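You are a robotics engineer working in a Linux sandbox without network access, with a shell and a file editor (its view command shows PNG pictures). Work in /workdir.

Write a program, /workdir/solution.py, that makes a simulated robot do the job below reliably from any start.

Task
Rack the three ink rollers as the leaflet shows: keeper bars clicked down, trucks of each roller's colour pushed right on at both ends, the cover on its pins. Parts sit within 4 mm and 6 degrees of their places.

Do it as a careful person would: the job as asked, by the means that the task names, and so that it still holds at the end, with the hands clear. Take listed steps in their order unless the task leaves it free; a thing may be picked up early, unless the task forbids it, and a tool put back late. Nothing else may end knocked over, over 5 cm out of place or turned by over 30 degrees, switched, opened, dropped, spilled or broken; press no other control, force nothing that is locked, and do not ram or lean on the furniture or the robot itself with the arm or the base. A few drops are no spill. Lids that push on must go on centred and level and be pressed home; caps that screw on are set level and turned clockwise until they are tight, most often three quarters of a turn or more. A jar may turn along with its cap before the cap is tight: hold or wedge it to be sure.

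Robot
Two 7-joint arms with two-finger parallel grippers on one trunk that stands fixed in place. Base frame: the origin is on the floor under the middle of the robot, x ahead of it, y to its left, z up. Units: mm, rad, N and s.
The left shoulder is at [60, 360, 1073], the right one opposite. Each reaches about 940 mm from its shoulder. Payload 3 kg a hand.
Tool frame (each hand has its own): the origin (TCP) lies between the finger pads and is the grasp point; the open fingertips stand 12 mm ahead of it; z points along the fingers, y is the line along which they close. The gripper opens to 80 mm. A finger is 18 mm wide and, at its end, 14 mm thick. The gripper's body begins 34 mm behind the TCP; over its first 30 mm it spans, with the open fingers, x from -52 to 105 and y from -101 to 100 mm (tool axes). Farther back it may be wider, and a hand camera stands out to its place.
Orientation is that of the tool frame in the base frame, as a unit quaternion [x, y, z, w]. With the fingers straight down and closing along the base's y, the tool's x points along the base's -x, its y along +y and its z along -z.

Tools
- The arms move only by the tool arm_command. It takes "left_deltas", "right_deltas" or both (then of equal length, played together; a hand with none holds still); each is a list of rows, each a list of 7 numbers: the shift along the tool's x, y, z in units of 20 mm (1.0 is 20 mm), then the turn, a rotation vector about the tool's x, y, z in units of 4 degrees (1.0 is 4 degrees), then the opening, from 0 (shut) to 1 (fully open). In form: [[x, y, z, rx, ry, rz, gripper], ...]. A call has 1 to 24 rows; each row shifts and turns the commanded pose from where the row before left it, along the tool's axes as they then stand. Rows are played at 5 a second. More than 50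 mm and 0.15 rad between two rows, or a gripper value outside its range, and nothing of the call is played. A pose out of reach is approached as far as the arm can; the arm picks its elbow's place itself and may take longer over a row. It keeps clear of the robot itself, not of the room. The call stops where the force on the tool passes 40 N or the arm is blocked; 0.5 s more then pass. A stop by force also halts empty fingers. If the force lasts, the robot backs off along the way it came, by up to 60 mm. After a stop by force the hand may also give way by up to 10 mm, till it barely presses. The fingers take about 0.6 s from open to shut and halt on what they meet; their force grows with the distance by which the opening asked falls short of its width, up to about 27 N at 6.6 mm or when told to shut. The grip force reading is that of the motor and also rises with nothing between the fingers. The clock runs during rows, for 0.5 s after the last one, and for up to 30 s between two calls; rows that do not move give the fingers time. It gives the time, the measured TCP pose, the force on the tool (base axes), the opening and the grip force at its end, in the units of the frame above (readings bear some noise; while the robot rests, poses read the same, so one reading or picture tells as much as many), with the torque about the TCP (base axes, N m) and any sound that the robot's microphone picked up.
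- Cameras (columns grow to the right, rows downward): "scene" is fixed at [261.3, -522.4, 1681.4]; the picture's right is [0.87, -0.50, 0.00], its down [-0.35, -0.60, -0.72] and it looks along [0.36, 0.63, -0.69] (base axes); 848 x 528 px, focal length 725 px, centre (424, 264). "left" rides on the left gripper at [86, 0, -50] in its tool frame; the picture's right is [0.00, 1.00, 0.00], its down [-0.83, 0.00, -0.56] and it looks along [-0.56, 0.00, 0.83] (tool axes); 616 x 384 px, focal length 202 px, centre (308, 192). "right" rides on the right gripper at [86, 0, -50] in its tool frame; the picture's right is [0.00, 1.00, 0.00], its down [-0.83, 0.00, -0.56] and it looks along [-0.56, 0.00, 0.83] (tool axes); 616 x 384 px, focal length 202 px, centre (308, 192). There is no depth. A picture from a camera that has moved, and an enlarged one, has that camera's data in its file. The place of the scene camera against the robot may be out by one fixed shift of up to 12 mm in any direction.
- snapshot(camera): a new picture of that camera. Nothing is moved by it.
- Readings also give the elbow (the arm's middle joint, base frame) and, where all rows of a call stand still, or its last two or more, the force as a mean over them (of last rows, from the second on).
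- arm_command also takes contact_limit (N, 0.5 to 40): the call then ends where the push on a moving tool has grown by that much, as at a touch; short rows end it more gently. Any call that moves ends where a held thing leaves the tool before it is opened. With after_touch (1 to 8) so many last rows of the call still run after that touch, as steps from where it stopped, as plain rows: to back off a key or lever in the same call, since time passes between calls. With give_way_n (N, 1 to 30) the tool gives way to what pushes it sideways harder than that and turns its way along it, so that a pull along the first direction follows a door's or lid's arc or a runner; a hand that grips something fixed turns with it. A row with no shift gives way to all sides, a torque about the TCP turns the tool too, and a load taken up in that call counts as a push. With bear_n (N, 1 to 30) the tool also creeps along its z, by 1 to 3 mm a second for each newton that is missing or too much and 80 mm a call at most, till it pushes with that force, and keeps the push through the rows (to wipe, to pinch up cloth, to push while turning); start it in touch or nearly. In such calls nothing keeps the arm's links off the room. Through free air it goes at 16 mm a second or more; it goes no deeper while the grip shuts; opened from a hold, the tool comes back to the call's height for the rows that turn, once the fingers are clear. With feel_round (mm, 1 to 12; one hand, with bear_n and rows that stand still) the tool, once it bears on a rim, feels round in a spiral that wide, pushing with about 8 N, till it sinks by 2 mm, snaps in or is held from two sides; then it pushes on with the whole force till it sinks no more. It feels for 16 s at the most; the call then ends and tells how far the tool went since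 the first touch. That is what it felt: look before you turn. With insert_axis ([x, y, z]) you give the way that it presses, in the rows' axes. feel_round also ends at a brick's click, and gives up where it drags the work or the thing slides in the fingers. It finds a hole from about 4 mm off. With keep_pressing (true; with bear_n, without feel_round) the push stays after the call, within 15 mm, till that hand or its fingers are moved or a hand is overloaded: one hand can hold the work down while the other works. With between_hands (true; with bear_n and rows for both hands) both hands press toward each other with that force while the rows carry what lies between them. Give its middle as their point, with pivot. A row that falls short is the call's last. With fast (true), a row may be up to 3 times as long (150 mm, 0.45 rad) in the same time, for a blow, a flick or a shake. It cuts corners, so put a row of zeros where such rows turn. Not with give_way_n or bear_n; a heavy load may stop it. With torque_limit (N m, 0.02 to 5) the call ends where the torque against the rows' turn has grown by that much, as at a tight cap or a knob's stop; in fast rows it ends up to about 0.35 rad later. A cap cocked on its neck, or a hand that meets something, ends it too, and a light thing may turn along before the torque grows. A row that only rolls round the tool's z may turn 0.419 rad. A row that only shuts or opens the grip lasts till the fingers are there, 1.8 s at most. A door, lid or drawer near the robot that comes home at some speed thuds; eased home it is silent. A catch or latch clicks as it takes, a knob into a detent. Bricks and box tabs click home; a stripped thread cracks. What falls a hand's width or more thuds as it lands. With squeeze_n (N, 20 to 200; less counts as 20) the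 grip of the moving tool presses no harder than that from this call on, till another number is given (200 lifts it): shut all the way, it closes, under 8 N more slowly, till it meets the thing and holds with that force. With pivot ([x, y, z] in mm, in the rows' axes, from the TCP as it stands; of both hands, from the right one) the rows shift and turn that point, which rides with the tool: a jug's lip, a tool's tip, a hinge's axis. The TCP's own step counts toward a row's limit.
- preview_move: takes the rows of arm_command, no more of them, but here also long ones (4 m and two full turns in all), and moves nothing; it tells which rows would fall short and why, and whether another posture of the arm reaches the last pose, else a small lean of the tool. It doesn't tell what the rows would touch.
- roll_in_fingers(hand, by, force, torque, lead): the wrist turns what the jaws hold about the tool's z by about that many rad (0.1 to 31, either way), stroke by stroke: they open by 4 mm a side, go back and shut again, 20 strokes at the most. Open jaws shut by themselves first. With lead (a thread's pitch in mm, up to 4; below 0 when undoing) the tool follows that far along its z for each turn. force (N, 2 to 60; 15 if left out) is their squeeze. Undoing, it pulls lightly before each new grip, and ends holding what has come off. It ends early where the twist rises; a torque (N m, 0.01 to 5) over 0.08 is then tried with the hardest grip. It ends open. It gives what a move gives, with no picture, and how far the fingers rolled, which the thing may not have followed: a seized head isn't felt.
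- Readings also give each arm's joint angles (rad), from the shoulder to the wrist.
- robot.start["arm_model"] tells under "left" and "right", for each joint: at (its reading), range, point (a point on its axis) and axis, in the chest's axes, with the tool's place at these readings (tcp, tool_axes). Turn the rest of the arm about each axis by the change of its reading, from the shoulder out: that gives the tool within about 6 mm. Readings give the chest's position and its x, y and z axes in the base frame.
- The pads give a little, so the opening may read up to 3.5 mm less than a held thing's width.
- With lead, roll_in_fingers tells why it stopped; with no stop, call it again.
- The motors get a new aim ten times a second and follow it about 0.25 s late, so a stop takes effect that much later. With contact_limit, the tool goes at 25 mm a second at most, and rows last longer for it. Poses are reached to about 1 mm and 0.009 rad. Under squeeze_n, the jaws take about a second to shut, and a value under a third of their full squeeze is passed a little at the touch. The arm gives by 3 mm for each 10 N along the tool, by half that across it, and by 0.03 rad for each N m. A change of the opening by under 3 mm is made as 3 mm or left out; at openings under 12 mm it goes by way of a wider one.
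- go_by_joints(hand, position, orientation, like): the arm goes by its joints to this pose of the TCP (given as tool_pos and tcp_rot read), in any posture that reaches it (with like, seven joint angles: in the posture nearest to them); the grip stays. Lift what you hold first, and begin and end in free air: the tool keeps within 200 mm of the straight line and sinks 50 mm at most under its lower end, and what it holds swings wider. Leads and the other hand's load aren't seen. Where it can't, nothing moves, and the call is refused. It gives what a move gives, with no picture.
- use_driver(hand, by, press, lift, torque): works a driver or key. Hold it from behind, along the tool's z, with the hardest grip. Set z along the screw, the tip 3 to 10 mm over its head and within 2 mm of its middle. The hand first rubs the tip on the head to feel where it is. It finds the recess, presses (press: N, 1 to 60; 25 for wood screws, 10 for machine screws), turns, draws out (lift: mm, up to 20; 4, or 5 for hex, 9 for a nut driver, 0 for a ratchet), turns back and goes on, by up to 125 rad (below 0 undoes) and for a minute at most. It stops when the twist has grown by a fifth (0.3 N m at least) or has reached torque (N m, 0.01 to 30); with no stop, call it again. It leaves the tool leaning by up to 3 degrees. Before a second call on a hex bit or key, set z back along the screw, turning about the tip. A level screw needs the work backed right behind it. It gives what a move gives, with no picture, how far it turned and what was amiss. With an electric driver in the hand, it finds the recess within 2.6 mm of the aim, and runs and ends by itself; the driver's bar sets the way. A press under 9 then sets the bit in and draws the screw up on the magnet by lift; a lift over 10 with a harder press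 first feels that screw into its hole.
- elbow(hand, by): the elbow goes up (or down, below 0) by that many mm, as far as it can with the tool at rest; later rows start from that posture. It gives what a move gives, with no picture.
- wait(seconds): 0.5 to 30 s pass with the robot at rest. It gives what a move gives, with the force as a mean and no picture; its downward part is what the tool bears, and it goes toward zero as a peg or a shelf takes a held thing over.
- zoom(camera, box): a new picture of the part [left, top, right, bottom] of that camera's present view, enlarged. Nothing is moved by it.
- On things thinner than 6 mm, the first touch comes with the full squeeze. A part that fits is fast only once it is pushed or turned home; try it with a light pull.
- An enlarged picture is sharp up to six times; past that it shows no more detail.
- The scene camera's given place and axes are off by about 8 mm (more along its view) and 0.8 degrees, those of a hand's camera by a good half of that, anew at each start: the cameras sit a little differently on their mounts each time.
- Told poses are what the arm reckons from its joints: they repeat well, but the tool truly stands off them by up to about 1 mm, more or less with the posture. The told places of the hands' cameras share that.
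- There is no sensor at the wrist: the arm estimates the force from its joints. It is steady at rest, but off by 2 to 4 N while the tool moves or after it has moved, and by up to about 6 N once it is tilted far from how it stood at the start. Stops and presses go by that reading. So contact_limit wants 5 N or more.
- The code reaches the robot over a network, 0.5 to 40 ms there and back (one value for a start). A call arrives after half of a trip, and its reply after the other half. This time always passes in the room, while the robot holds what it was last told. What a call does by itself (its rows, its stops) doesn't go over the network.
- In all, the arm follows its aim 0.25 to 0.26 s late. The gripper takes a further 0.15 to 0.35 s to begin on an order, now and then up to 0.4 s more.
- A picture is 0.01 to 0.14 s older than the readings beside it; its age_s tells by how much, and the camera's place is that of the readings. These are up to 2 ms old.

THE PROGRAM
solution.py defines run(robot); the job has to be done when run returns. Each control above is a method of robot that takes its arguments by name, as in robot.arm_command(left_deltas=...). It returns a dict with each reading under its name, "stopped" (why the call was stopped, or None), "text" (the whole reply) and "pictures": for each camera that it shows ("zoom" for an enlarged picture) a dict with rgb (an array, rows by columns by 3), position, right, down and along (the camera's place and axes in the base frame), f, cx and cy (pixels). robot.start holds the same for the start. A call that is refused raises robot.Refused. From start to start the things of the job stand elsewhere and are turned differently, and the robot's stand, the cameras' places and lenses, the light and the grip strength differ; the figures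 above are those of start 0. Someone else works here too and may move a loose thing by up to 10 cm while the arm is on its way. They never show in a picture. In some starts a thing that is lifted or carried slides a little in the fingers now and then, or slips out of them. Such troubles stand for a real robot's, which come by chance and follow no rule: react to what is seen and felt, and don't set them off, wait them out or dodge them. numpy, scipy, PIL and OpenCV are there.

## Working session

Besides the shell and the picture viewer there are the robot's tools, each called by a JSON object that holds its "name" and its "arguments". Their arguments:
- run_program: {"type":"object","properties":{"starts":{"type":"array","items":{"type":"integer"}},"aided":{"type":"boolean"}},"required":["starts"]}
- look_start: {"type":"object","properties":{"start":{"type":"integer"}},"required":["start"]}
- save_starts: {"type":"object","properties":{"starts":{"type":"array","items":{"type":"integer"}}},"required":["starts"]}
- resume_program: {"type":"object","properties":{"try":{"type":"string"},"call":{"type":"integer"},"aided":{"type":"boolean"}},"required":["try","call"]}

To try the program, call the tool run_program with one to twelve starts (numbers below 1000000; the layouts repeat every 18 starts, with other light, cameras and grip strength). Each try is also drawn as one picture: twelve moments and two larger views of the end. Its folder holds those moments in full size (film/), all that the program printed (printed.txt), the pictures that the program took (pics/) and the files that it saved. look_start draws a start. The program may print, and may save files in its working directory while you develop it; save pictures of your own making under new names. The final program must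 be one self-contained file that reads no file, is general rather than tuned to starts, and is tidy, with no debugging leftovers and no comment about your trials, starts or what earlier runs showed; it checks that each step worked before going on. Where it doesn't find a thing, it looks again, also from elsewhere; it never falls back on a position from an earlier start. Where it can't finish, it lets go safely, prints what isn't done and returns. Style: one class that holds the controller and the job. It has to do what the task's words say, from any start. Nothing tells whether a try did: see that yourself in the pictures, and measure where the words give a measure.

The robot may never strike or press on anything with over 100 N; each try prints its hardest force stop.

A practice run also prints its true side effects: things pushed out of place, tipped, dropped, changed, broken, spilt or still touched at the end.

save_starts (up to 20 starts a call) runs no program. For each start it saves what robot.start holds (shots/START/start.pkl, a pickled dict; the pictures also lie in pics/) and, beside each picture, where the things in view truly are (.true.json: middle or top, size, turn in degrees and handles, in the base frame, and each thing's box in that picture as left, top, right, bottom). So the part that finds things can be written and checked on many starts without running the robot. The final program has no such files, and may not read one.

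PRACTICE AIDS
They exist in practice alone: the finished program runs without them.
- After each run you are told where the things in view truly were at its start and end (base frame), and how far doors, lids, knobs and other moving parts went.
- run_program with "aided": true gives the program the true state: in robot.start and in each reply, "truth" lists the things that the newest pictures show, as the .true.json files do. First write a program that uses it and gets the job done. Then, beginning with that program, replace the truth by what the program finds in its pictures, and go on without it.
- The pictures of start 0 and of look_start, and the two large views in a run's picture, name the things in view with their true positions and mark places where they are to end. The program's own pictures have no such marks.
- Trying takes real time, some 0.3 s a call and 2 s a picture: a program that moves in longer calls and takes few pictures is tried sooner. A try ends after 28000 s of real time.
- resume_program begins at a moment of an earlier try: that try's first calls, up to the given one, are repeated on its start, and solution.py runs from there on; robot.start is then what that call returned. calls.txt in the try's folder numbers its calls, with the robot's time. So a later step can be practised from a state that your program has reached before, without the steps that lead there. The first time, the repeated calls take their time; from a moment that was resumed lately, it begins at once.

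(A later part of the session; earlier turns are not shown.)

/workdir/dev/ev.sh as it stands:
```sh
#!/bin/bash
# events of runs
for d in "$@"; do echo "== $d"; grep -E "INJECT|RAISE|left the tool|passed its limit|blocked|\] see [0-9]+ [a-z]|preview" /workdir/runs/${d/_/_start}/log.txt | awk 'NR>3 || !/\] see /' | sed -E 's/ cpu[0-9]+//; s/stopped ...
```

{"name": "run_program", "arguments": {"starts": [150,151,152,153,154,155,156,157], "aided": true}}

```text
start 150: the program ran to its end; ended at 952 s after 600 calls; force stops 0; side effects: none; picture: runs/047_start150/film.png
truly, at the start (base frame, mm): black ink roller middle [647.0, 434.0, 773.0], turned 0.0 degrees; black roller truck middle [753.0, -2.0, 766.0], turned 174.0 degrees; black roller truck middle [775.0, -128.0, 767.0], turned -149.0 degrees; red ink roller middle [647.0, 374.0, 773.0], turned 0.0 degrees; red roller truck middle [722.0, -101.0, 766.0], turned 20.0 degrees; red roller truck middle [776.0, -165.0, 766.0], turned -90.0 degrees; blue ink roller middle [647.0, 494.0, 773.0], turned 0.0 degrees; blue roller truck middle [723.0, -165.0, 766.0], turned -90.0 degrees; blue roller truck middle [787.0, -12.0, 766.0], turned 30.0 degrees; dust cover middle [592.0, -120.0, 774.0], turned -90.0 degrees; keeper bar middle [732.0, 160.0, 762.0], turned 0.0 degrees; keeper bar middle [777.0, 160.0, 762.0], turned 0.0 degrees; roller rack middle [602.0, 160.0, 789.0], turned -90.0 degrees; roller board middle [647.0, 160.0, 757.0], turned -90.0 degrees
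truly, at the end (base frame, mm): black ink roller middle [546.0, 160.0, 808.0], turned -90.0 degrees; black roller truck middle [546.0, 258.0, 807.0], turned 90.0 degrees; black roller truck middle [546.0, 63.0, 807.0], turned -90.0 degrees; red ink roller middle [602.0, 161.0, 808.0], turned -90.0 degrees; red roller truck middle [601.0, 258.0, 807.0], turned -90.0 degrees; red roller truck middle [602.0, 63.0, 807.0], turned 90.0 degrees; blue ink roller middle [658.0, 161.0, 808.0], turned -90.0 degrees; blue roller truck middle [658.0, 62.0, 807.0], turned -90.0 degrees; blue roller truck middle [658.0, 258.0, 807.0], turned -90.0 degrees; dust cover middle [602.0, 161.0, 844.0], turned -90.0 degrees; keeper bar middle [602.0, 244.0, 829.0], turned 90.0 degrees; keeper bar middle [602.0, 77.0, 829.0], turned 90.0 degrees; roller rack middle [602.0, 160.0, 789.0], turned -90.0 degrees
The rollers are racked and covered. (6 setbacks)
time 952 cpu 79 (6 setbacks)

start 151: the program ran to its end; ended at 1154 s after 648 calls; force stops 0; side effects: none; picture: runs/047_start151/film.png
truly, at the start (base frame, mm): black ink roller middle [697.0, 484.0, 773.0], turned 0.0 degrees; black roller truck middle [799.0, 4.0, 767.0], turned 124.0 degrees; black roller truck middle [825.0, -65.0, 766.0], turned -90.0 degrees; red ink roller middle [697.0, 424.0, 773.0], turned 0.0 degrees; red roller truck middle [747.0, -62.0, 766.0], turned -171.0 degrees; red roller truck middle [825.0, -115.0, 766.0], turned -90.0 degrees; blue ink roller middle [697.0, 544.0, 773.0], turned 0.0 degrees; blue roller truck middle [772.0, -115.0, 766.0], turned -90.0 degrees; blue roller truck middle [834.0, 66.0, 766.0], turned 97.0 degrees; dust cover middle [642.0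, -70.0, 774.0], turned -90.0 degrees; keeper bar middle [782.0, 210.0, 762.0], turned 0.0 degrees; keeper bar middle [830.0, 291.0, 759.0], turned 89.0 degrees; roller rack middle [652.0, 210.0, 789.0], turned -90.0 degrees; roller board middle [697.0, 210.0, 757.0], turned -90.0 degrees
truly, at the end (base frame, mm): black ink roller middle [597.0, 210.0, 808.0], turned -90.0 degrees; black roller truck middle [598.0, 112.0, 807.0], turned 90.0 degrees; black roller truck middle [597.0, 307.0, 807.0], turned -90.0 degrees; red ink roller middle [653.0, 210.0, 808.0], turned -90.0 degrees; red roller truck middle [653.0, 308.0, 807.0], turned -90.0 degrees; red roller truck middle [653.0, 112.0, 807.0], turned -90.0 degrees; blue ink roller middle [709.0, 211.0, 808.0], turned -90.0 degrees; blue roller truck middle [709.0, 308.0, 807.0], turned 90.0 degrees; blue roller truck middle [709.0, 113.0, 807.0], turned 90.0 degrees; dust cover middle [653.0, 210.0, 844.0], turned -90.0 degrees; keeper bar middle [653.0, 294.0, 829.0], turned 90.0 degrees; keeper bar middle [653.0, 127.0, 829.0], turned 90.0 degrees; roller rack middle [653.0, 210.0, 789.0], turned -90.0 degrees
The rollers are racked and covered. (6 setbacks)
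time 1154 cpu 161 (6 setbacks)

start 152: the program ran to its end; ended at 1223 s after 740 calls; force stops 0; side effects: none; picture: runs/047_start152/film.png
truly, at the start (base frame, mm): black ink roller middle [647.0, 434.0, 773.0], turned 0.0 degrees; black roller truck middle [705.0, 6.0, 766.0], turned 115.0 degrees; black roller truck middle [774.0, -115.0, 766.0], turned -90.0 degrees; red ink roller middle [647.0, 374.0, 773.0], turned 0.0 degrees; red roller truck middle [721.0, -115.0, 766.0], turned -90.0 degrees; red roller truck middle [774.0, -165.0, 766.0], turned -90.0 degrees; blue ink roller middle [647.0, 494.0, 773.0], turned 0.0 degrees; blue roller truck middle [721.0, -165.0, 766.0], turned -90.0 degrees; blue roller truck middle [758.0, 20.0, 766.0], turned 73.0 degrees; dust cover middle [592.0, -120.0, 774.0], turned -90.0 degrees; keeper bar middle [732.0, 160.0, 762.0], turned 0.0 degrees; keeper bar middle [777.0, 160.0, 762.0], turned 0.0 degrees; roller rack middle [602.0, 160.0, 789.0], turned -90.0 degrees; roller board middle [647.0, 160.0, 757.0], turned -90.0 degrees
truly, at the end (base frame, mm): black ink roller middle [546.0, 160.0, 808.0], turned -90.0 degrees; black roller truck middle [546.0, 63.0, 807.0], turned 90.0 degrees; black roller truck middle [546.0, 258.0, 807.0], turned 90.0 degrees; red ink roller middle [602.0, 159.0, 808.0], turned -90.0 degrees; red roller truck middle [602.0, 258.0, 807.0], turned 90.0 degrees; red roller truck middle [603.0, 63.0, 807.0], turned 90.0 degrees; blue ink roller middle [658.0, 161.0, 808.0], turned -90.0 degrees; blue roller truck middle [658.0, 258.0, 807.0], turned 90.0 degrees; blue roller truck middle [658.0, 63.0, 807.0], turned -90.0 degrees; dust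 cover middle [603.0, 161.0, 844.0], turned -90.0 degrees; keeper bar middle [602.0, 77.0, 829.0], turned -90.0 degrees; keeper bar middle [602.0, 244.0, 829.0], turned -90.0 degrees; roller rack middle [602.0, 160.0, 789.0], turned -90.0 degrees
The rollers are racked and covered. (12 setbacks)
time 1222 cpu 101 (12 setbacks)

start 153: the program ran to its end; ended at 678 s after 464 calls; force stops 0; side effects: none; picture: runs/047_start153/film.png
truly, at the start (base frame, mm): black ink roller middle [647.0, 434.0, 773.0], turned 0.0 degrees; black roller truck middle [733.0, 10.0, 766.0], turned -16.0 degrees; black roller truck middle [774.0, -115.0, 766.0], turned -90.0 degrees; red ink roller middle [647.0, 374.0, 773.0], turned 0.0 degrees; red roller truck middle [721.0, -115.0, 766.0], turned -90.0 degrees; red roller truck middle [774.0, -165.0, 766.0], turned -90.0 degrees; blue ink roller middle [647.0, 494.0, 773.0], turned 0.0 degrees; blue roller truck middle [721.0, -165.0, 766.0], turned -90.0 degrees; blue roller truck middle [773.0, -31.0, 766.0], turned -27.0 degrees; dust cover middle [592.0, -120.0, 774.0], turned -90.0 degrees; keeper bar middle [732.0, 160.0, 762.0], turned 0.0 degrees; keeper bar middle [777.0, 160.0, 762.0], turned 0.0 degrees
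truly, at the end (base frame, mm): black ink roller middle [546.0, 161.0, 808.0], turned -90.0 degrees; black roller truck middle [546.0, 257.0, 807.0], turned -90.0 degrees; black roller truck middle [546.0, 62.0, 807.0], turned -90.0 degrees; red ink roller middle [602.0, 161.0, 808.0], turned -90.0 degrees; red roller truck middle [602.0, 257.0, 807.0], turned -90.0 degrees; red roller truck middle [602.0, 62.0, 807.0], turned -90.0 degrees; blue ink roller middle [658.0, 161.0, 808.0], turned -90.0 degrees; blue roller truck middle [659.0, 62.0, 807.0], turned -90.0 degrees; blue roller truck middle [658.0, 257.0, 807.0], turned -90.0 degrees; dust cover middle [602.0, 160.0, 844.0], turned -90.0 degrees; keeper bar middle [602.0, 243.0, 829.0], turned 90.0 degrees; keeper bar middle [602.0, 76.0, 829.0], turned -90.0 degrees; roller rack middle [602.0, 160.0, 789.0], turned -90.0 degrees
The rollers are racked and covered. (2 setbacks)
time 678 cpu 43 (2 setbacks)

start 154: the program ran to its end; ended at 772 s after 506 calls; force stops 0; side effects: none; picture: runs/047_start154/film.png
truly, at the start (base frame, mm): black ink roller middle [647.0, 434.0, 773.0], turned 0.0 degrees; black roller truck middle [747.0, 35.0, 766.0], turned 24.0 degrees; black roller truck middle [776.0, -115.0, 766.0], turned -90.0 degrees; red ink roller middle [647.0, 374.0, 773.0], turned 0.0 degrees; red roller truck middle [723.0, -115.0, 766.0], turned -90.0 degrees; red roller truck middle [774.0, -153.0, 766.0], turned -91.0 degrees; blue ink roller middle [647.0, 494.0, 773.0], turned 0.0 degrees; blue roller truck middle [723.0, -165.0, 766.0], turned -90.0 degrees; blue roller truck middle [776.0, -65.0, 766.0], turned -90.0 degrees; dust cover middle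 [592.0, -120.0, 774.0], turned -90.0 degrees; keeper bar middle [732.0, 160.0, 762.0], turned 0.0 degrees; keeper bar middle [777.0, 160.0, 762.0], turned 0.0 degrees; roller rack middle [602.0, 160.0, 789.0], turned -90.0 degrees; roller board middle [647.0, 160.0, 757.0], turned -90.0 degrees
truly, at the end (base frame, mm): black ink roller middle [546.0, 159.0, 808.0], turned -90.0 degrees; black roller truck middle [546.0, 258.0, 807.0], turned 90.0 degrees; black roller truck middle [546.0, 62.0, 807.0], turned -90.0 degrees; red ink roller middle [602.0, 161.0, 808.0], turned -90.0 degrees; red roller truck middle [603.0, 257.0, 807.0], turned -90.0 degrees; red roller truck middle [602.0, 62.0, 807.0], turned -90.0 degrees; blue ink roller middle [658.0, 161.0, 808.0], turned -90.0 degrees; blue roller truck middle [658.0, 257.0, 807.0], turned 90.0 degrees; blue roller truck middle [658.0, 62.0, 807.0], turned -90.0 degrees; dust cover middle [602.0, 159.0, 844.0], turned -90.0 degrees; keeper bar middle [602.0, 243.0, 829.0], turned 90.0 degrees; keeper bar middle [602.0, 76.0, 829.0], turned -90.0 degrees; roller rack middle [602.0, 160.0, 789.0], turned -90.0 degrees
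The rollers are racked and covered. (3 setbacks)
time 772 cpu 49 (3 setbacks)

start 155: the program ran to its end; ended at 1030 s after 644 calls; force stops 3, the hardest at 53 N; side effects: none; picture: runs/047_start155/film.png
truly, at the start (base frame, mm): black ink roller middle [647.0, 434.0, 773.0], turned 0.0 degrees; black roller truck middle [729.0, 11.0, 766.0], turned 149.0 degrees; black roller truck middle [774.0, -115.0, 766.0], turned -90.0 degrees; red ink roller middle [647.0, 374.0, 773.0], turned 0.0 degrees; red roller truck middle [722.0, -101.0, 766.0], turned 23.0 degrees; red roller truck middle [776.0, -165.0, 766.0], turned -90.0 degrees; blue ink roller middle [647.0, 494.0, 773.0], turned 0.0 degrees; blue roller truck middle [721.0, -165.0, 766.0], turned -90.0 degrees; blue roller truck middle [769.0, 6.0, 766.0], turned 10.0 degrees; dust cover middle [592.0, -120.0, 774.0], turned -90.0 degrees; keeper bar middle [730.0, 229.0, 759.0], turned 71.0 degrees; keeper bar middle [777.0, 160.0, 762.0], turned 0.0 degrees; roller rack middle [602.0, 160.0, 789.0], turned -90.0 degrees; roller board middle [647.0, 160.0, 757.0], turned -90.0 degrees
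truly, at the end (base frame, mm): black ink roller middle [547.0, 160.0, 808.0], turned -90.0 degrees; black roller truck middle [548.0, 61.0, 807.0], turned -89.0 degrees; red ink roller middle [603.0, 161.0, 808.0], turned -90.0 degrees; red roller truck middle [603.0, 257.0, 807.0], turned -90.0 degrees; red roller truck middle [603.0, 62.0, 807.0], turned -90.0 degrees; blue ink roller middle [659.0, 160.0, 808.0], turned -89.0 degrees; blue roller truck middle [660.0, 62.0, 807.0], turned -89.0 degrees; blue roller truck middle [658.0, 258.0, 807.0], turned -89.0 degrees; dust cover middle [604.0, 159.0, 844.0], turned -90.0 degrees; keeper bar middle [603.0, 76.0, 829.0], turned -89.0 degrees; keeper bar middle [602.0, 243.0, 829.0], turned -89.0 degrees; roller rack middle [603.0, 159.0, 789.0], turned -90.0 degrees
The rollers are racked and covered. (9 setbacks)
time 1030 cpu 130 (9 setbacks)

start 156: the program ran to its end; ended at 997 s after 613 calls; force stops 0; side effects: none; picture: runs/047_start156/film.png
truly, at the start (base frame, mm): black ink roller middle [647.0, 434.0, 773.0], turned 0.0 degrees; black roller truck middle [721.0, -65.0, 766.0], turned -90.0 degrees; black roller truck middle [774.0, -115.0, 766.0], turned -90.0 degrees; red ink roller middle [647.0, 374.0, 773.0], turned 0.0 degrees; red roller truck middle [721.0, -115.0, 766.0], turned -90.0 degrees; red roller truck middle [774.0, -165.0, 766.0], turned -90.0 degrees; blue ink roller middle [647.0, 494.0, 773.0], turned 0.0 degrees; blue roller truck middle [721.0, -165.0, 766.0], turned -90.0 degrees; blue roller truck middle [759.0, -10.0, 766.0], turned 60.0 degrees; dust cover middle [592.0, -120.0, 774.0], turned -90.0 degrees; keeper bar middle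 [732.0, 160.0, 762.0], turned 0.0 degrees; keeper bar middle [777.0, 160.0, 762.0], turned 0.0 degrees; roller rack middle [602.0, 160.0, 789.0], turned -90.0 degrees; roller board middle [647.0, 160.0, 757.0], turned -90.0 degrees
truly, at the end (base frame, mm): black ink roller middle [548.0, 161.0, 808.0], turned -90.0 degrees; black roller truck middle [548.0, 257.0, 807.0], turned -90.0 degrees; black roller truck middle [548.0, 62.0, 807.0], turned -90.0 degrees; red ink roller middle [604.0, 161.0, 808.0], turned -90.0 degrees; red roller truck middle [604.0, 257.0, 807.0], turned -90.0 degrees; red roller truck middle [605.0, 62.0, 807.0], turned -90.0 degrees; blue ink roller middle [660.0, 161.0, 808.0], turned -90.0 degrees; blue roller truck middle [659.0, 258.0, 807.0], turned 90.0 degrees; blue roller truck middle [661.0, 62.0, 807.0], turned 90.0 degrees; dust cover middle [605.0, 161.0, 844.0], turned -90.0 degrees; keeper bar middle [603.0, 243.0, 829.0], turned 90.0 degrees; keeper bar middle [604.0, 76.0, 829.0], turned -90.0 degrees; roller rack middle [604.0, 160.0, 789.0], turned -90.0 degrees
The rollers are racked and covered. (7 setbacks)
time 997 cpu 96 (7 setbacks)

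start 157: the program ran to its end; ended at 1130 s after 652 calls; force stops 1, the hardest at 40 N; side effects: none; picture: runs/047_start157/film.png
truly, at the start (base frame, mm): black ink roller middle [647.0, 434.0, 773.0], turned 0.0 degrees; black roller truck middle [747.0, -33.0, 766.0], turned 91.0 degrees; black roller truck middle [775.0, -74.0, 767.0], turned -31.0 degrees; red ink roller middle [647.0, 374.0, 773.0], turned 0.0 degrees; red roller truck middle [723.0, -115.0, 766.0], turned -90.0 degrees; red roller truck middle [776.0, -165.0, 766.0], turned -90.0 degrees; blue ink roller middle [647.0, 494.0, 773.0], turned 0.0 degrees; blue roller truck middle [723.0, -165.0, 766.0], turned -90.0 degrees; blue roller truck middle [792.0, -14.0, 766.0], turned -170.0 degrees; dust cover middle [592.0, -120.0, 774.0], turned -90.0 degrees; keeper bar middle [732.0, 160.0, 762.0], turned 0.0 degrees; keeper bar middle [764.0, 194.0, 759.0], turned 171.0 degrees; roller rack middle [602.0, 160.0, 789.0], turned -90.0 degrees; roller board middle [647.0, 160.0, 757.0], turned -90.0 degrees; roller leaflet middle [927.0, 160.0, 873.0], turned -90.0 degrees
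truly, at the end (base frame, mm): black ink roller middle [547.0, 159.0, 808.0], turned 90.0 degrees; black roller truck middle [547.0, 258.0, 807.0], turned 90.0 degrees; black roller truck middle [547.0, 62.0, 807.0], turned 90.0 degrees; red ink roller middle [603.0, 161.0, 808.0], turned -90.0 degrees; red roller truck middle [602.0, 258.0, 807.0], turned -90.0 degrees; red roller truck middle [604.0, 63.0, 807.0], turned -90.0 degrees; blue ink roller middle [658.0, 160.0, 808.0], turned -90.0 degrees; blue roller truck middle [659.0, 63.0, 807.0], turned -90.0 degrees; blue roller truck middle [658.0, 258.0, 807.0], turned 90.0 degrees; dust cover middle [603.0, 161.0, 844.0], turned -90.0 degrees; keeper bar middle [603.0, 244.0, 829.0], turned 90.0 degrees; keeper bar middle [603.0, 77.0, 829.0], turned 90.0 degrees; roller rack middle [603.0, 160.0, 789.0], turned -90.0 degrees
The rollers are racked and covered. (9 setbacks)
time 1130 cpu 200 (9 setbacks)
```

```bash
cd /workdir && ls && cat mk.sh && dev/ev.sh 047_155 | head -120
```

```text
data
dev
mk.sh
pics
runs
shots
solution.py
src
src_v1
src_v2
src_v3
src_v4
src_v5
src_v6
start0
tmp
#!/bin/bash
cd /workdir; cat src/*.py > solution.py
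[ -n "$1" ] && cat dev/hooks.py >> solution.py
[ "$1" = drops ] && cat dev/drops.py >> solution.py
python3 -c "import ast;ast.parse(open('solution.py').read())"; wc -l solution.py
== 047_155
[71s] see 4 brass bar [118 30 7] err[-0 9. 0];
[71s] R move_out the bar isn't where it was
[82s] see 5 brass bar [119 -14 6] err[-0 -0 -0];
[82s] R move_out the bar isn't where it was
[106s] ! row 4 (left hand): the held thing left the tool; the commanded pose is now the measured one None
[108s] INJECT bar [124 21. 96]
[114s] see 7 brass bar [121 -15 6] err[0. -0 -0];
[224s] ! row 5 (left hand): the held thing left the tool; the commanded pose is now the measured one None
[230s] see 11 black roller [47 273 20. ] err[0 0. -0];
[299s] INJECT roller [0 -0. 82]
[306s] see 19 red roller [0 0 54] err[1. -0 -1];
[363s] INJECT roller [56 0 83]
[381s] see 26 blue roller [55 -1 58. ] err[-0 -1 1];
[489s] INJECT bar [0 -83 133]
[496s] see 38 brass bar [-0 -83. 68] err[-0 -0 1];
[523s] INJECT bar [3 -83 90]
[523s] ! row 1 (left hand): the force on the tool passed its limit at 53 N
[529s] see 40 brass bar [1. -83 69] err[-0 0 1];
[560s] ! row 3 (left hand): the force on the tool passed its limit at 42 N
[567s] ! row 5 (left hand): the force on the tool passed its limit at 41 N
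[959s] INJECT cover [-8 -223 120]
[970s] see 82 black cover [-9 -243 7] err[-0 0 -0. ];
[997s] INJECT cover [-0 0 109]
```

```bash
cd /workdir && ls runs/047_*155* ; sed -n 1,400p runs/047_start155/log.txt | grep -n "" | awk -F'[][]' '{print}' | sed -n 60,140p | cut -c1-220
```

```text
calls.txt
film
film.png
log.txt
o001_see.jpg
o002_see.jpg
o003_see.jpg
o004_see.jpg
o005_see.jpg
o006_see.jpg
o007_see.jpg
o008_see.jpg
o009_see.jpg
o010_see.jpg
o011_see.jpg
o012_see.jpg
o013_held.jpg
o014_rack.jpg
o015_seat.jpg
o016_see.jpg
o017_held.jpg
o018_rack.jpg
o019_see.jpg
o020_see.jpg
o021_seat.jpg
o022_see.jpg
o023_held.jpg
o024_rack.jpg
o025_see.jpg
o026_see.jpg
o027_see.jpg
o028_held.jpg
o029_rack.jpg
o030_seat.jpg
o031_see.jpg
o032_held.jpg
o033_rack.jpg
o034_seat.jpg
o035_see.jpg
o036_held.jpg
o037_rack.jpg
o038_see.jpg
o039_see.jpg
o040_see.jpg
o041_see.jpg
o042_seat.jpg
o043_see.jpg
o044_seat.jpg
o045_see.jpg
o046_held.jpg
o047_rack.jpg
o048_rack.jpg
o049_seat.jpg
o050_see.jpg
o051_held.jpg
o052_rack.jpg
o053_rack.jpg
o054_seat.jpg
o055_see.jpg
o056_held.jpg
o057_rack.jpg
o058_rack.jpg
o059_seat.jpg
o060_see.jpg
o061_held.jpg
o062_rack.jpg
o063_rack.jpg
o064_seat.jpg
o065_see.jpg
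o066_held.jpg
o067_rack.jpg
o068_rack.jpg
o069_seat.jpg
o070_see.jpg
o071_held.jpg
o072_rack.jpg
o073_rack.jpg
o074_seat.jpg
o075_rack.jpg
o076_seat.jpg
o077_rack.jpg
o078_seat.jpg
o079_rack.jpg
o080_seat.jpg
o081_see.jpg
o082_see.jpg
o083_see.jpg
o084_held.jpg
o085_rack.jpg
o086_held.jpg
o087_rack.jpg
o088_seat.jpg
pics
printed.txt
s001_see.pkl
s002_see.pkl
s003_see.pkl
s004_see.pkl
s005_see.pkl
s006_see.pkl
s007_see.pkl
s008_see.pkl
s009_see.pkl
s010_see.pkl
s011_see.pkl
s012_see.pkl
s013_held.pkl
s014_rack.pkl
s015_seat.pkl
s016_see.pkl
s017_held.pkl
s018_rack.pkl
s019_see.pkl
s020_see.pkl
s021_seat.pkl
s022_see.pkl
s023_held.pkl
s024_rack.pkl
s025_see.pkl
s026_see.pkl
s027_see.pkl
s028_held.pkl
s029_rack.pkl
s030_seat.pkl
s031_see.pkl
s032_held.pkl
s033_rack.pkl
s034_seat.pkl
s035_see.pkl
s036_held.pkl
s037_rack.pkl
s038_see.pkl
s039_see.pkl
s040_see.pkl
s041_see.pkl
s042_seat.pkl
s043_see.pkl
s044_seat.pkl
s045_see.pkl
s046_held.pkl
s047_rack.pkl
s048_rack.pkl
s049_seat.pkl
s050_see.pkl
s051_held.pkl
s052_rack.pkl
s053_rack.pkl
s054_seat.pkl
s055_see.pkl
s056_held.pkl
s057_rack.pkl
s058_rack.pkl
s059_seat.pkl
s060_see.pkl
s061_held.pkl
s062_rack.pkl
s063_rack.pkl
s064_seat.pkl
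s065_see.pkl
s066_held.pkl
s067_rack.pkl
s068_rack.pkl
s069_seat.pkl
s070_see.pkl
s071_held.pkl
s072_rack.pkl
s073_rack.pkl
s074_seat.pkl
s075_rack.pkl
s076_seat.pkl
s077_rack.pkl
s078_seat.pkl
s079_rack.pkl
s080_seat.pkl
s081_see.pkl
s082_see.pkl
s083_see.pkl
s084_held.pkl
s085_rack.pkl
s086_held.pkl
s087_rack.pkl
s088_seat.pkl
solution.py
60:[295s cpu60] held 17 0.67 [ 0.4 -0.1 -1.  -0.  -1.   0.1] err[-0.2 -0.4 -0.1]
61:[295s cpu60] rack 18 0.67 moved 0.4 err[-0.4 -0.3  0.1]
62:[299s cpu60] INJECT roller [ 0.3 -0.  82.7]
63:[301s cpu60] lose red roller [601.9 160.1 835.4]
64:[301s cpu60] RAISE advance the roller slipped out of the fingers
65:[306s cpu68] see 19 red roller [ 0.3  0.2 54.7] err[ 1.  -0.1 -1.7];
66:[306s cpu68] plan red roller left final cost 6.1 g0 [602.  159.9 806.3] yaw -90 tilt 8 [601.6 159.7 807.6] yaw -90 tilt 8
67:[318s cpu69] see 20
68:[318s cpu69] plan red roller left final cost 4.2 g0 [601.3 158.8 806.9] yaw -90 tilt 8 [601.6 159.7 807.6] yaw -90 tilt 8
69:[331s cpu69] pinched 27.4
70:[332s cpu69] drive the red roller True [-0.6 -0.5 -0.9] [-2.0, -0.4, 5.8]
71:[336s cpu69] offset 21 0.72 [ 0.1 -0.6 -0.1  0.1  0.  -0. ] err[ 0.7 -0.8 -0.5]
72:[337s cpu69] plan blue roller left final cost 4.7 g0 [647.7 494.  771.9] yaw -0 tilt 0 [657.6 159.5 807.6] yaw -90 tilt 8
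73:[342s cpu70] see 22
74:[342s cpu70] plan blue roller left final cost 2.2 g0 [647.  493.9 772.2] yaw -0 tilt 0 [657.6 159.5 807.6] yaw -90 tilt 8
75:[352s cpu70] pinched 27.4
76:[358s cpu70] held 23 0.76 [ 0.4 -0.2 -0.7 -0.  -1.   0.1] err[-0.2  0.1  0.9]
77:[358s cpu70] rack 24 0.80 moved 0.5 err[0.  0.1 0.1]
78:[363s cpu70] INJECT roller [56.6  0.1 83.5]
79:[365s cpu70] lose blue roller [658.5 160.4 835.8]
80:[365s cpu70] RAISE advance the roller slipped out of the fingers
81:[370s cpu78] see 25
82:[381s cpu86] see 26 blue roller [55.5 -1.1 58. ] err[-0.5 -1.3  1.6];
83:[381s cpu86] plan blue roller left final cost 4.7 g0 [657.5 158.7 809.6] yaw -90 tilt 8 [658.  159.9 807.6] yaw -90 tilt 8
84:[391s cpu87] see 27
85:[391s cpu87] plan blue roller left final cost 6.8 g0 [656.7 156.5 804.2] yaw -90 tilt 16 [658.  159.9 807.6] yaw -90 tilt 8
86:[401s cpu87] pinched 27.7
87:[404s cpu87] held 28 0.67 [ 2.2 -0.1 -4.6 -0.   0.2 -0.2] err[-0.5  0.3 -0.1]
88:[404s cpu87] rack 29 0.74 moved 0.2 err[-0.1 -0.   0. ]
89:[414s cpu87] drive the blue roller True [ 0.4 -0.1  0.8] [-3.4, 2.1, 4.5]
90:[418s cpu88] offset 30 0.51 [ 0.4 -0.2 -0.7 -0.6  0.   0. ] err[ 0.2 -0.4 -1.1]
91:[420s cpu88] plan brass bar left final cost 2.6 g0 [777.2 159.  775.3] yaw -0 tilt 0 [602.1 243.5 841.4] yaw -90 tilt 0
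92:[424s cpu88] see 31
93:[424s cpu88] plan brass bar left final cost 3.4 g0 [777.1 160.  775.3] yaw -0 tilt 1 [602.1 243.5 841.4] yaw -90 tilt 0
94:[437s cpu88] pinched 4.9
95:[443s cpu88] held 32 0.88 [ 0.7 -0.   0.8  0.  -0.4  0.2] err[-0.4 -0.3 -0. ]
96:[443s cpu88] rack 33 0.80 moved 0.6 err[-0.7 -0.2  0.3]
97:[458s cpu89]    ! None snap
98:[459s cpu89] drive the left keeper bar True [ 0.2 -0.3 -0.4] [-2.8, 0.3, 15.2]
99:[463s cpu89] offset 34 0.82 [-0.1 -0.2 -0.1  0.1 -0.1 -0. ] err[-0.1  0.2 -0.8]
100:[465s cpu89] plan brass bar left final cost 3.3 g0 [390.9 478.3 764.2] yaw -0 tilt 2 [601.1  76.4 841.9] yaw -90 tilt 0
101:[469s cpu89] see 35
102:[469s cpu89] plan brass bar left final cost 0.7 g0 [392.  478.5 763.7] yaw -1 tilt 2 [601.1  76.4 841.9] yaw -90 tilt 0
103:[481s cpu89] pinched 4.9
104:[488s cpu90] held 36 0.76 [0.1 0.  0.9 0.  0.8 0.2] err[ 0.1 -0.4 -0.2]
105:[488s cpu90] rack 37 0.71 moved 0.8 err[-0.3 -0.4 -0.3]
106:[489s cpu90] INJECT bar [  0.4 -83.8 133.1]
107:[491s cpu90] lose brass bar [602.1  76.1 858.5]
108:[491s cpu90] RAISE advance the bar slipped out of the fingers
109:[496s cpu95] see 38 brass bar [ -0.3 -83.   68.1] err[-0.6 -0.4  1.9];
110:[496s cpu95] plan brass bar left final cost 2.2 g0 [601.6  76.5 843.4] yaw -90 tilt 1 [601.6  76.2 841.3] yaw -90 tilt 0
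111:[505s cpu96] see 39
112:[505s cpu96] plan brass bar left final cost 0.3 g0 [601.6  76.4 841.2] yaw -90 tilt 0 [601.6  76.2 841.3] yaw -90 tilt 0
113:[513s cpu96]    ! None snap
114:[516s cpu96] pinched 4.9
115:[523s cpu96] INJECT bar [  3.9 -83.5  90.7]
116:[523s cpu96]    ! stopped in row 1 (left hand): the force on the tool passed its limit at 53 N (the readings are from after the stop); the commanded pose is now the measured one None
117:[524s cpu96] lose brass bar [602.9  75.5 818.5]
118:[524s cpu96] RAISE drive_home the bar slipped out of the fingers
119:[524s cpu96]    ! None pop
120:[529s cpu102] see 40 brass bar [  1.  -83.5  69.4] err[-0.4  0.1  1.2];
121:[529s cpu102] plan brass bar left final cost 2.3 g0 [601.9 243.2 841.1] yaw -90 tilt 0 [601.9 243.2 841.1] yaw -90 tilt 0
122:[539s cpu102] see 41
123:[539s cpu102] plan brass bar left final cost 0.3 g0 [601.9 242.3 841.6] yaw -90 tilt 0 [601.9 243.2 841.1] yaw -90 tilt 0
124:[552s cpu102] pinched 4.9
125:[560s cpu102]    ! stopped in row 3 (left hand): the force on the tool passed its limit at 42 N (the readings are from after the stop); the commanded pose is now the measured one None
126:[567s cpu102]    ! stopped in row 5 (left hand): the force on the tool passed its limit at 41 N (the readings are from after the stop); the commanded pose is now the measured one None
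127:[569s cpu102] drive the left keeper bar False [ 0.1 -1.2  1.2] [-5.4, -1.2, 4.6]
128:[572s cpu103] offset 42 0.81 [-0.6 -0.3  0.   0.2 -0.1  0.3] err[ 0.1 -0.5 -1.4]
129:[572s cpu103] plan brass bar left final cost 0.7 g0 [602.6  76.  844.7] yaw -90 tilt 0 [601.6  76.2 841.3] yaw -90 tilt 0
130:[574s cpu103] see 43
131:[574s cpu103] plan brass bar left final cost 0.3 g0 [603.   75.7 842.7] yaw -90 tilt 0 [601.6  76.2 841.3] yaw -90 tilt 0
132:[586s cpu103] pinched 4.9
133:[587s cpu103]    ! None snap
134:[589s cpu103] drive the right keeper bar True [ 1.7 -1.1  0.8] [-2.8, -0.9, 13.6]
135:[592s cpu104] offset 44 0.77 [ 0.4  1.9  0.2 -0.1  0.2  0.4] err[ 0.5 -0.2 -1. ]
136:[594s cpu104] plan black truck left final cost 14.3 g1 [733.2   9.5 770.2] yaw -212 tilt 1 [545.9 262.  811.6] yaw -90 tilt 0
137:[600s cpu105] see 45
138:[600s cpu105] plan black truck left final cost 12.1 g1 [733.    8.6 770. ] yaw -211 tilt 0 [545.9 262.  811.6] yaw -90 tilt 0
139:[610s cpu105] pinched 26.6
140:[618s cpu105] held 46 0.75 [ 0.7  0.1  0.9 -0.   0.7 -0.1] err[-0.4  0.  -0.3]
```

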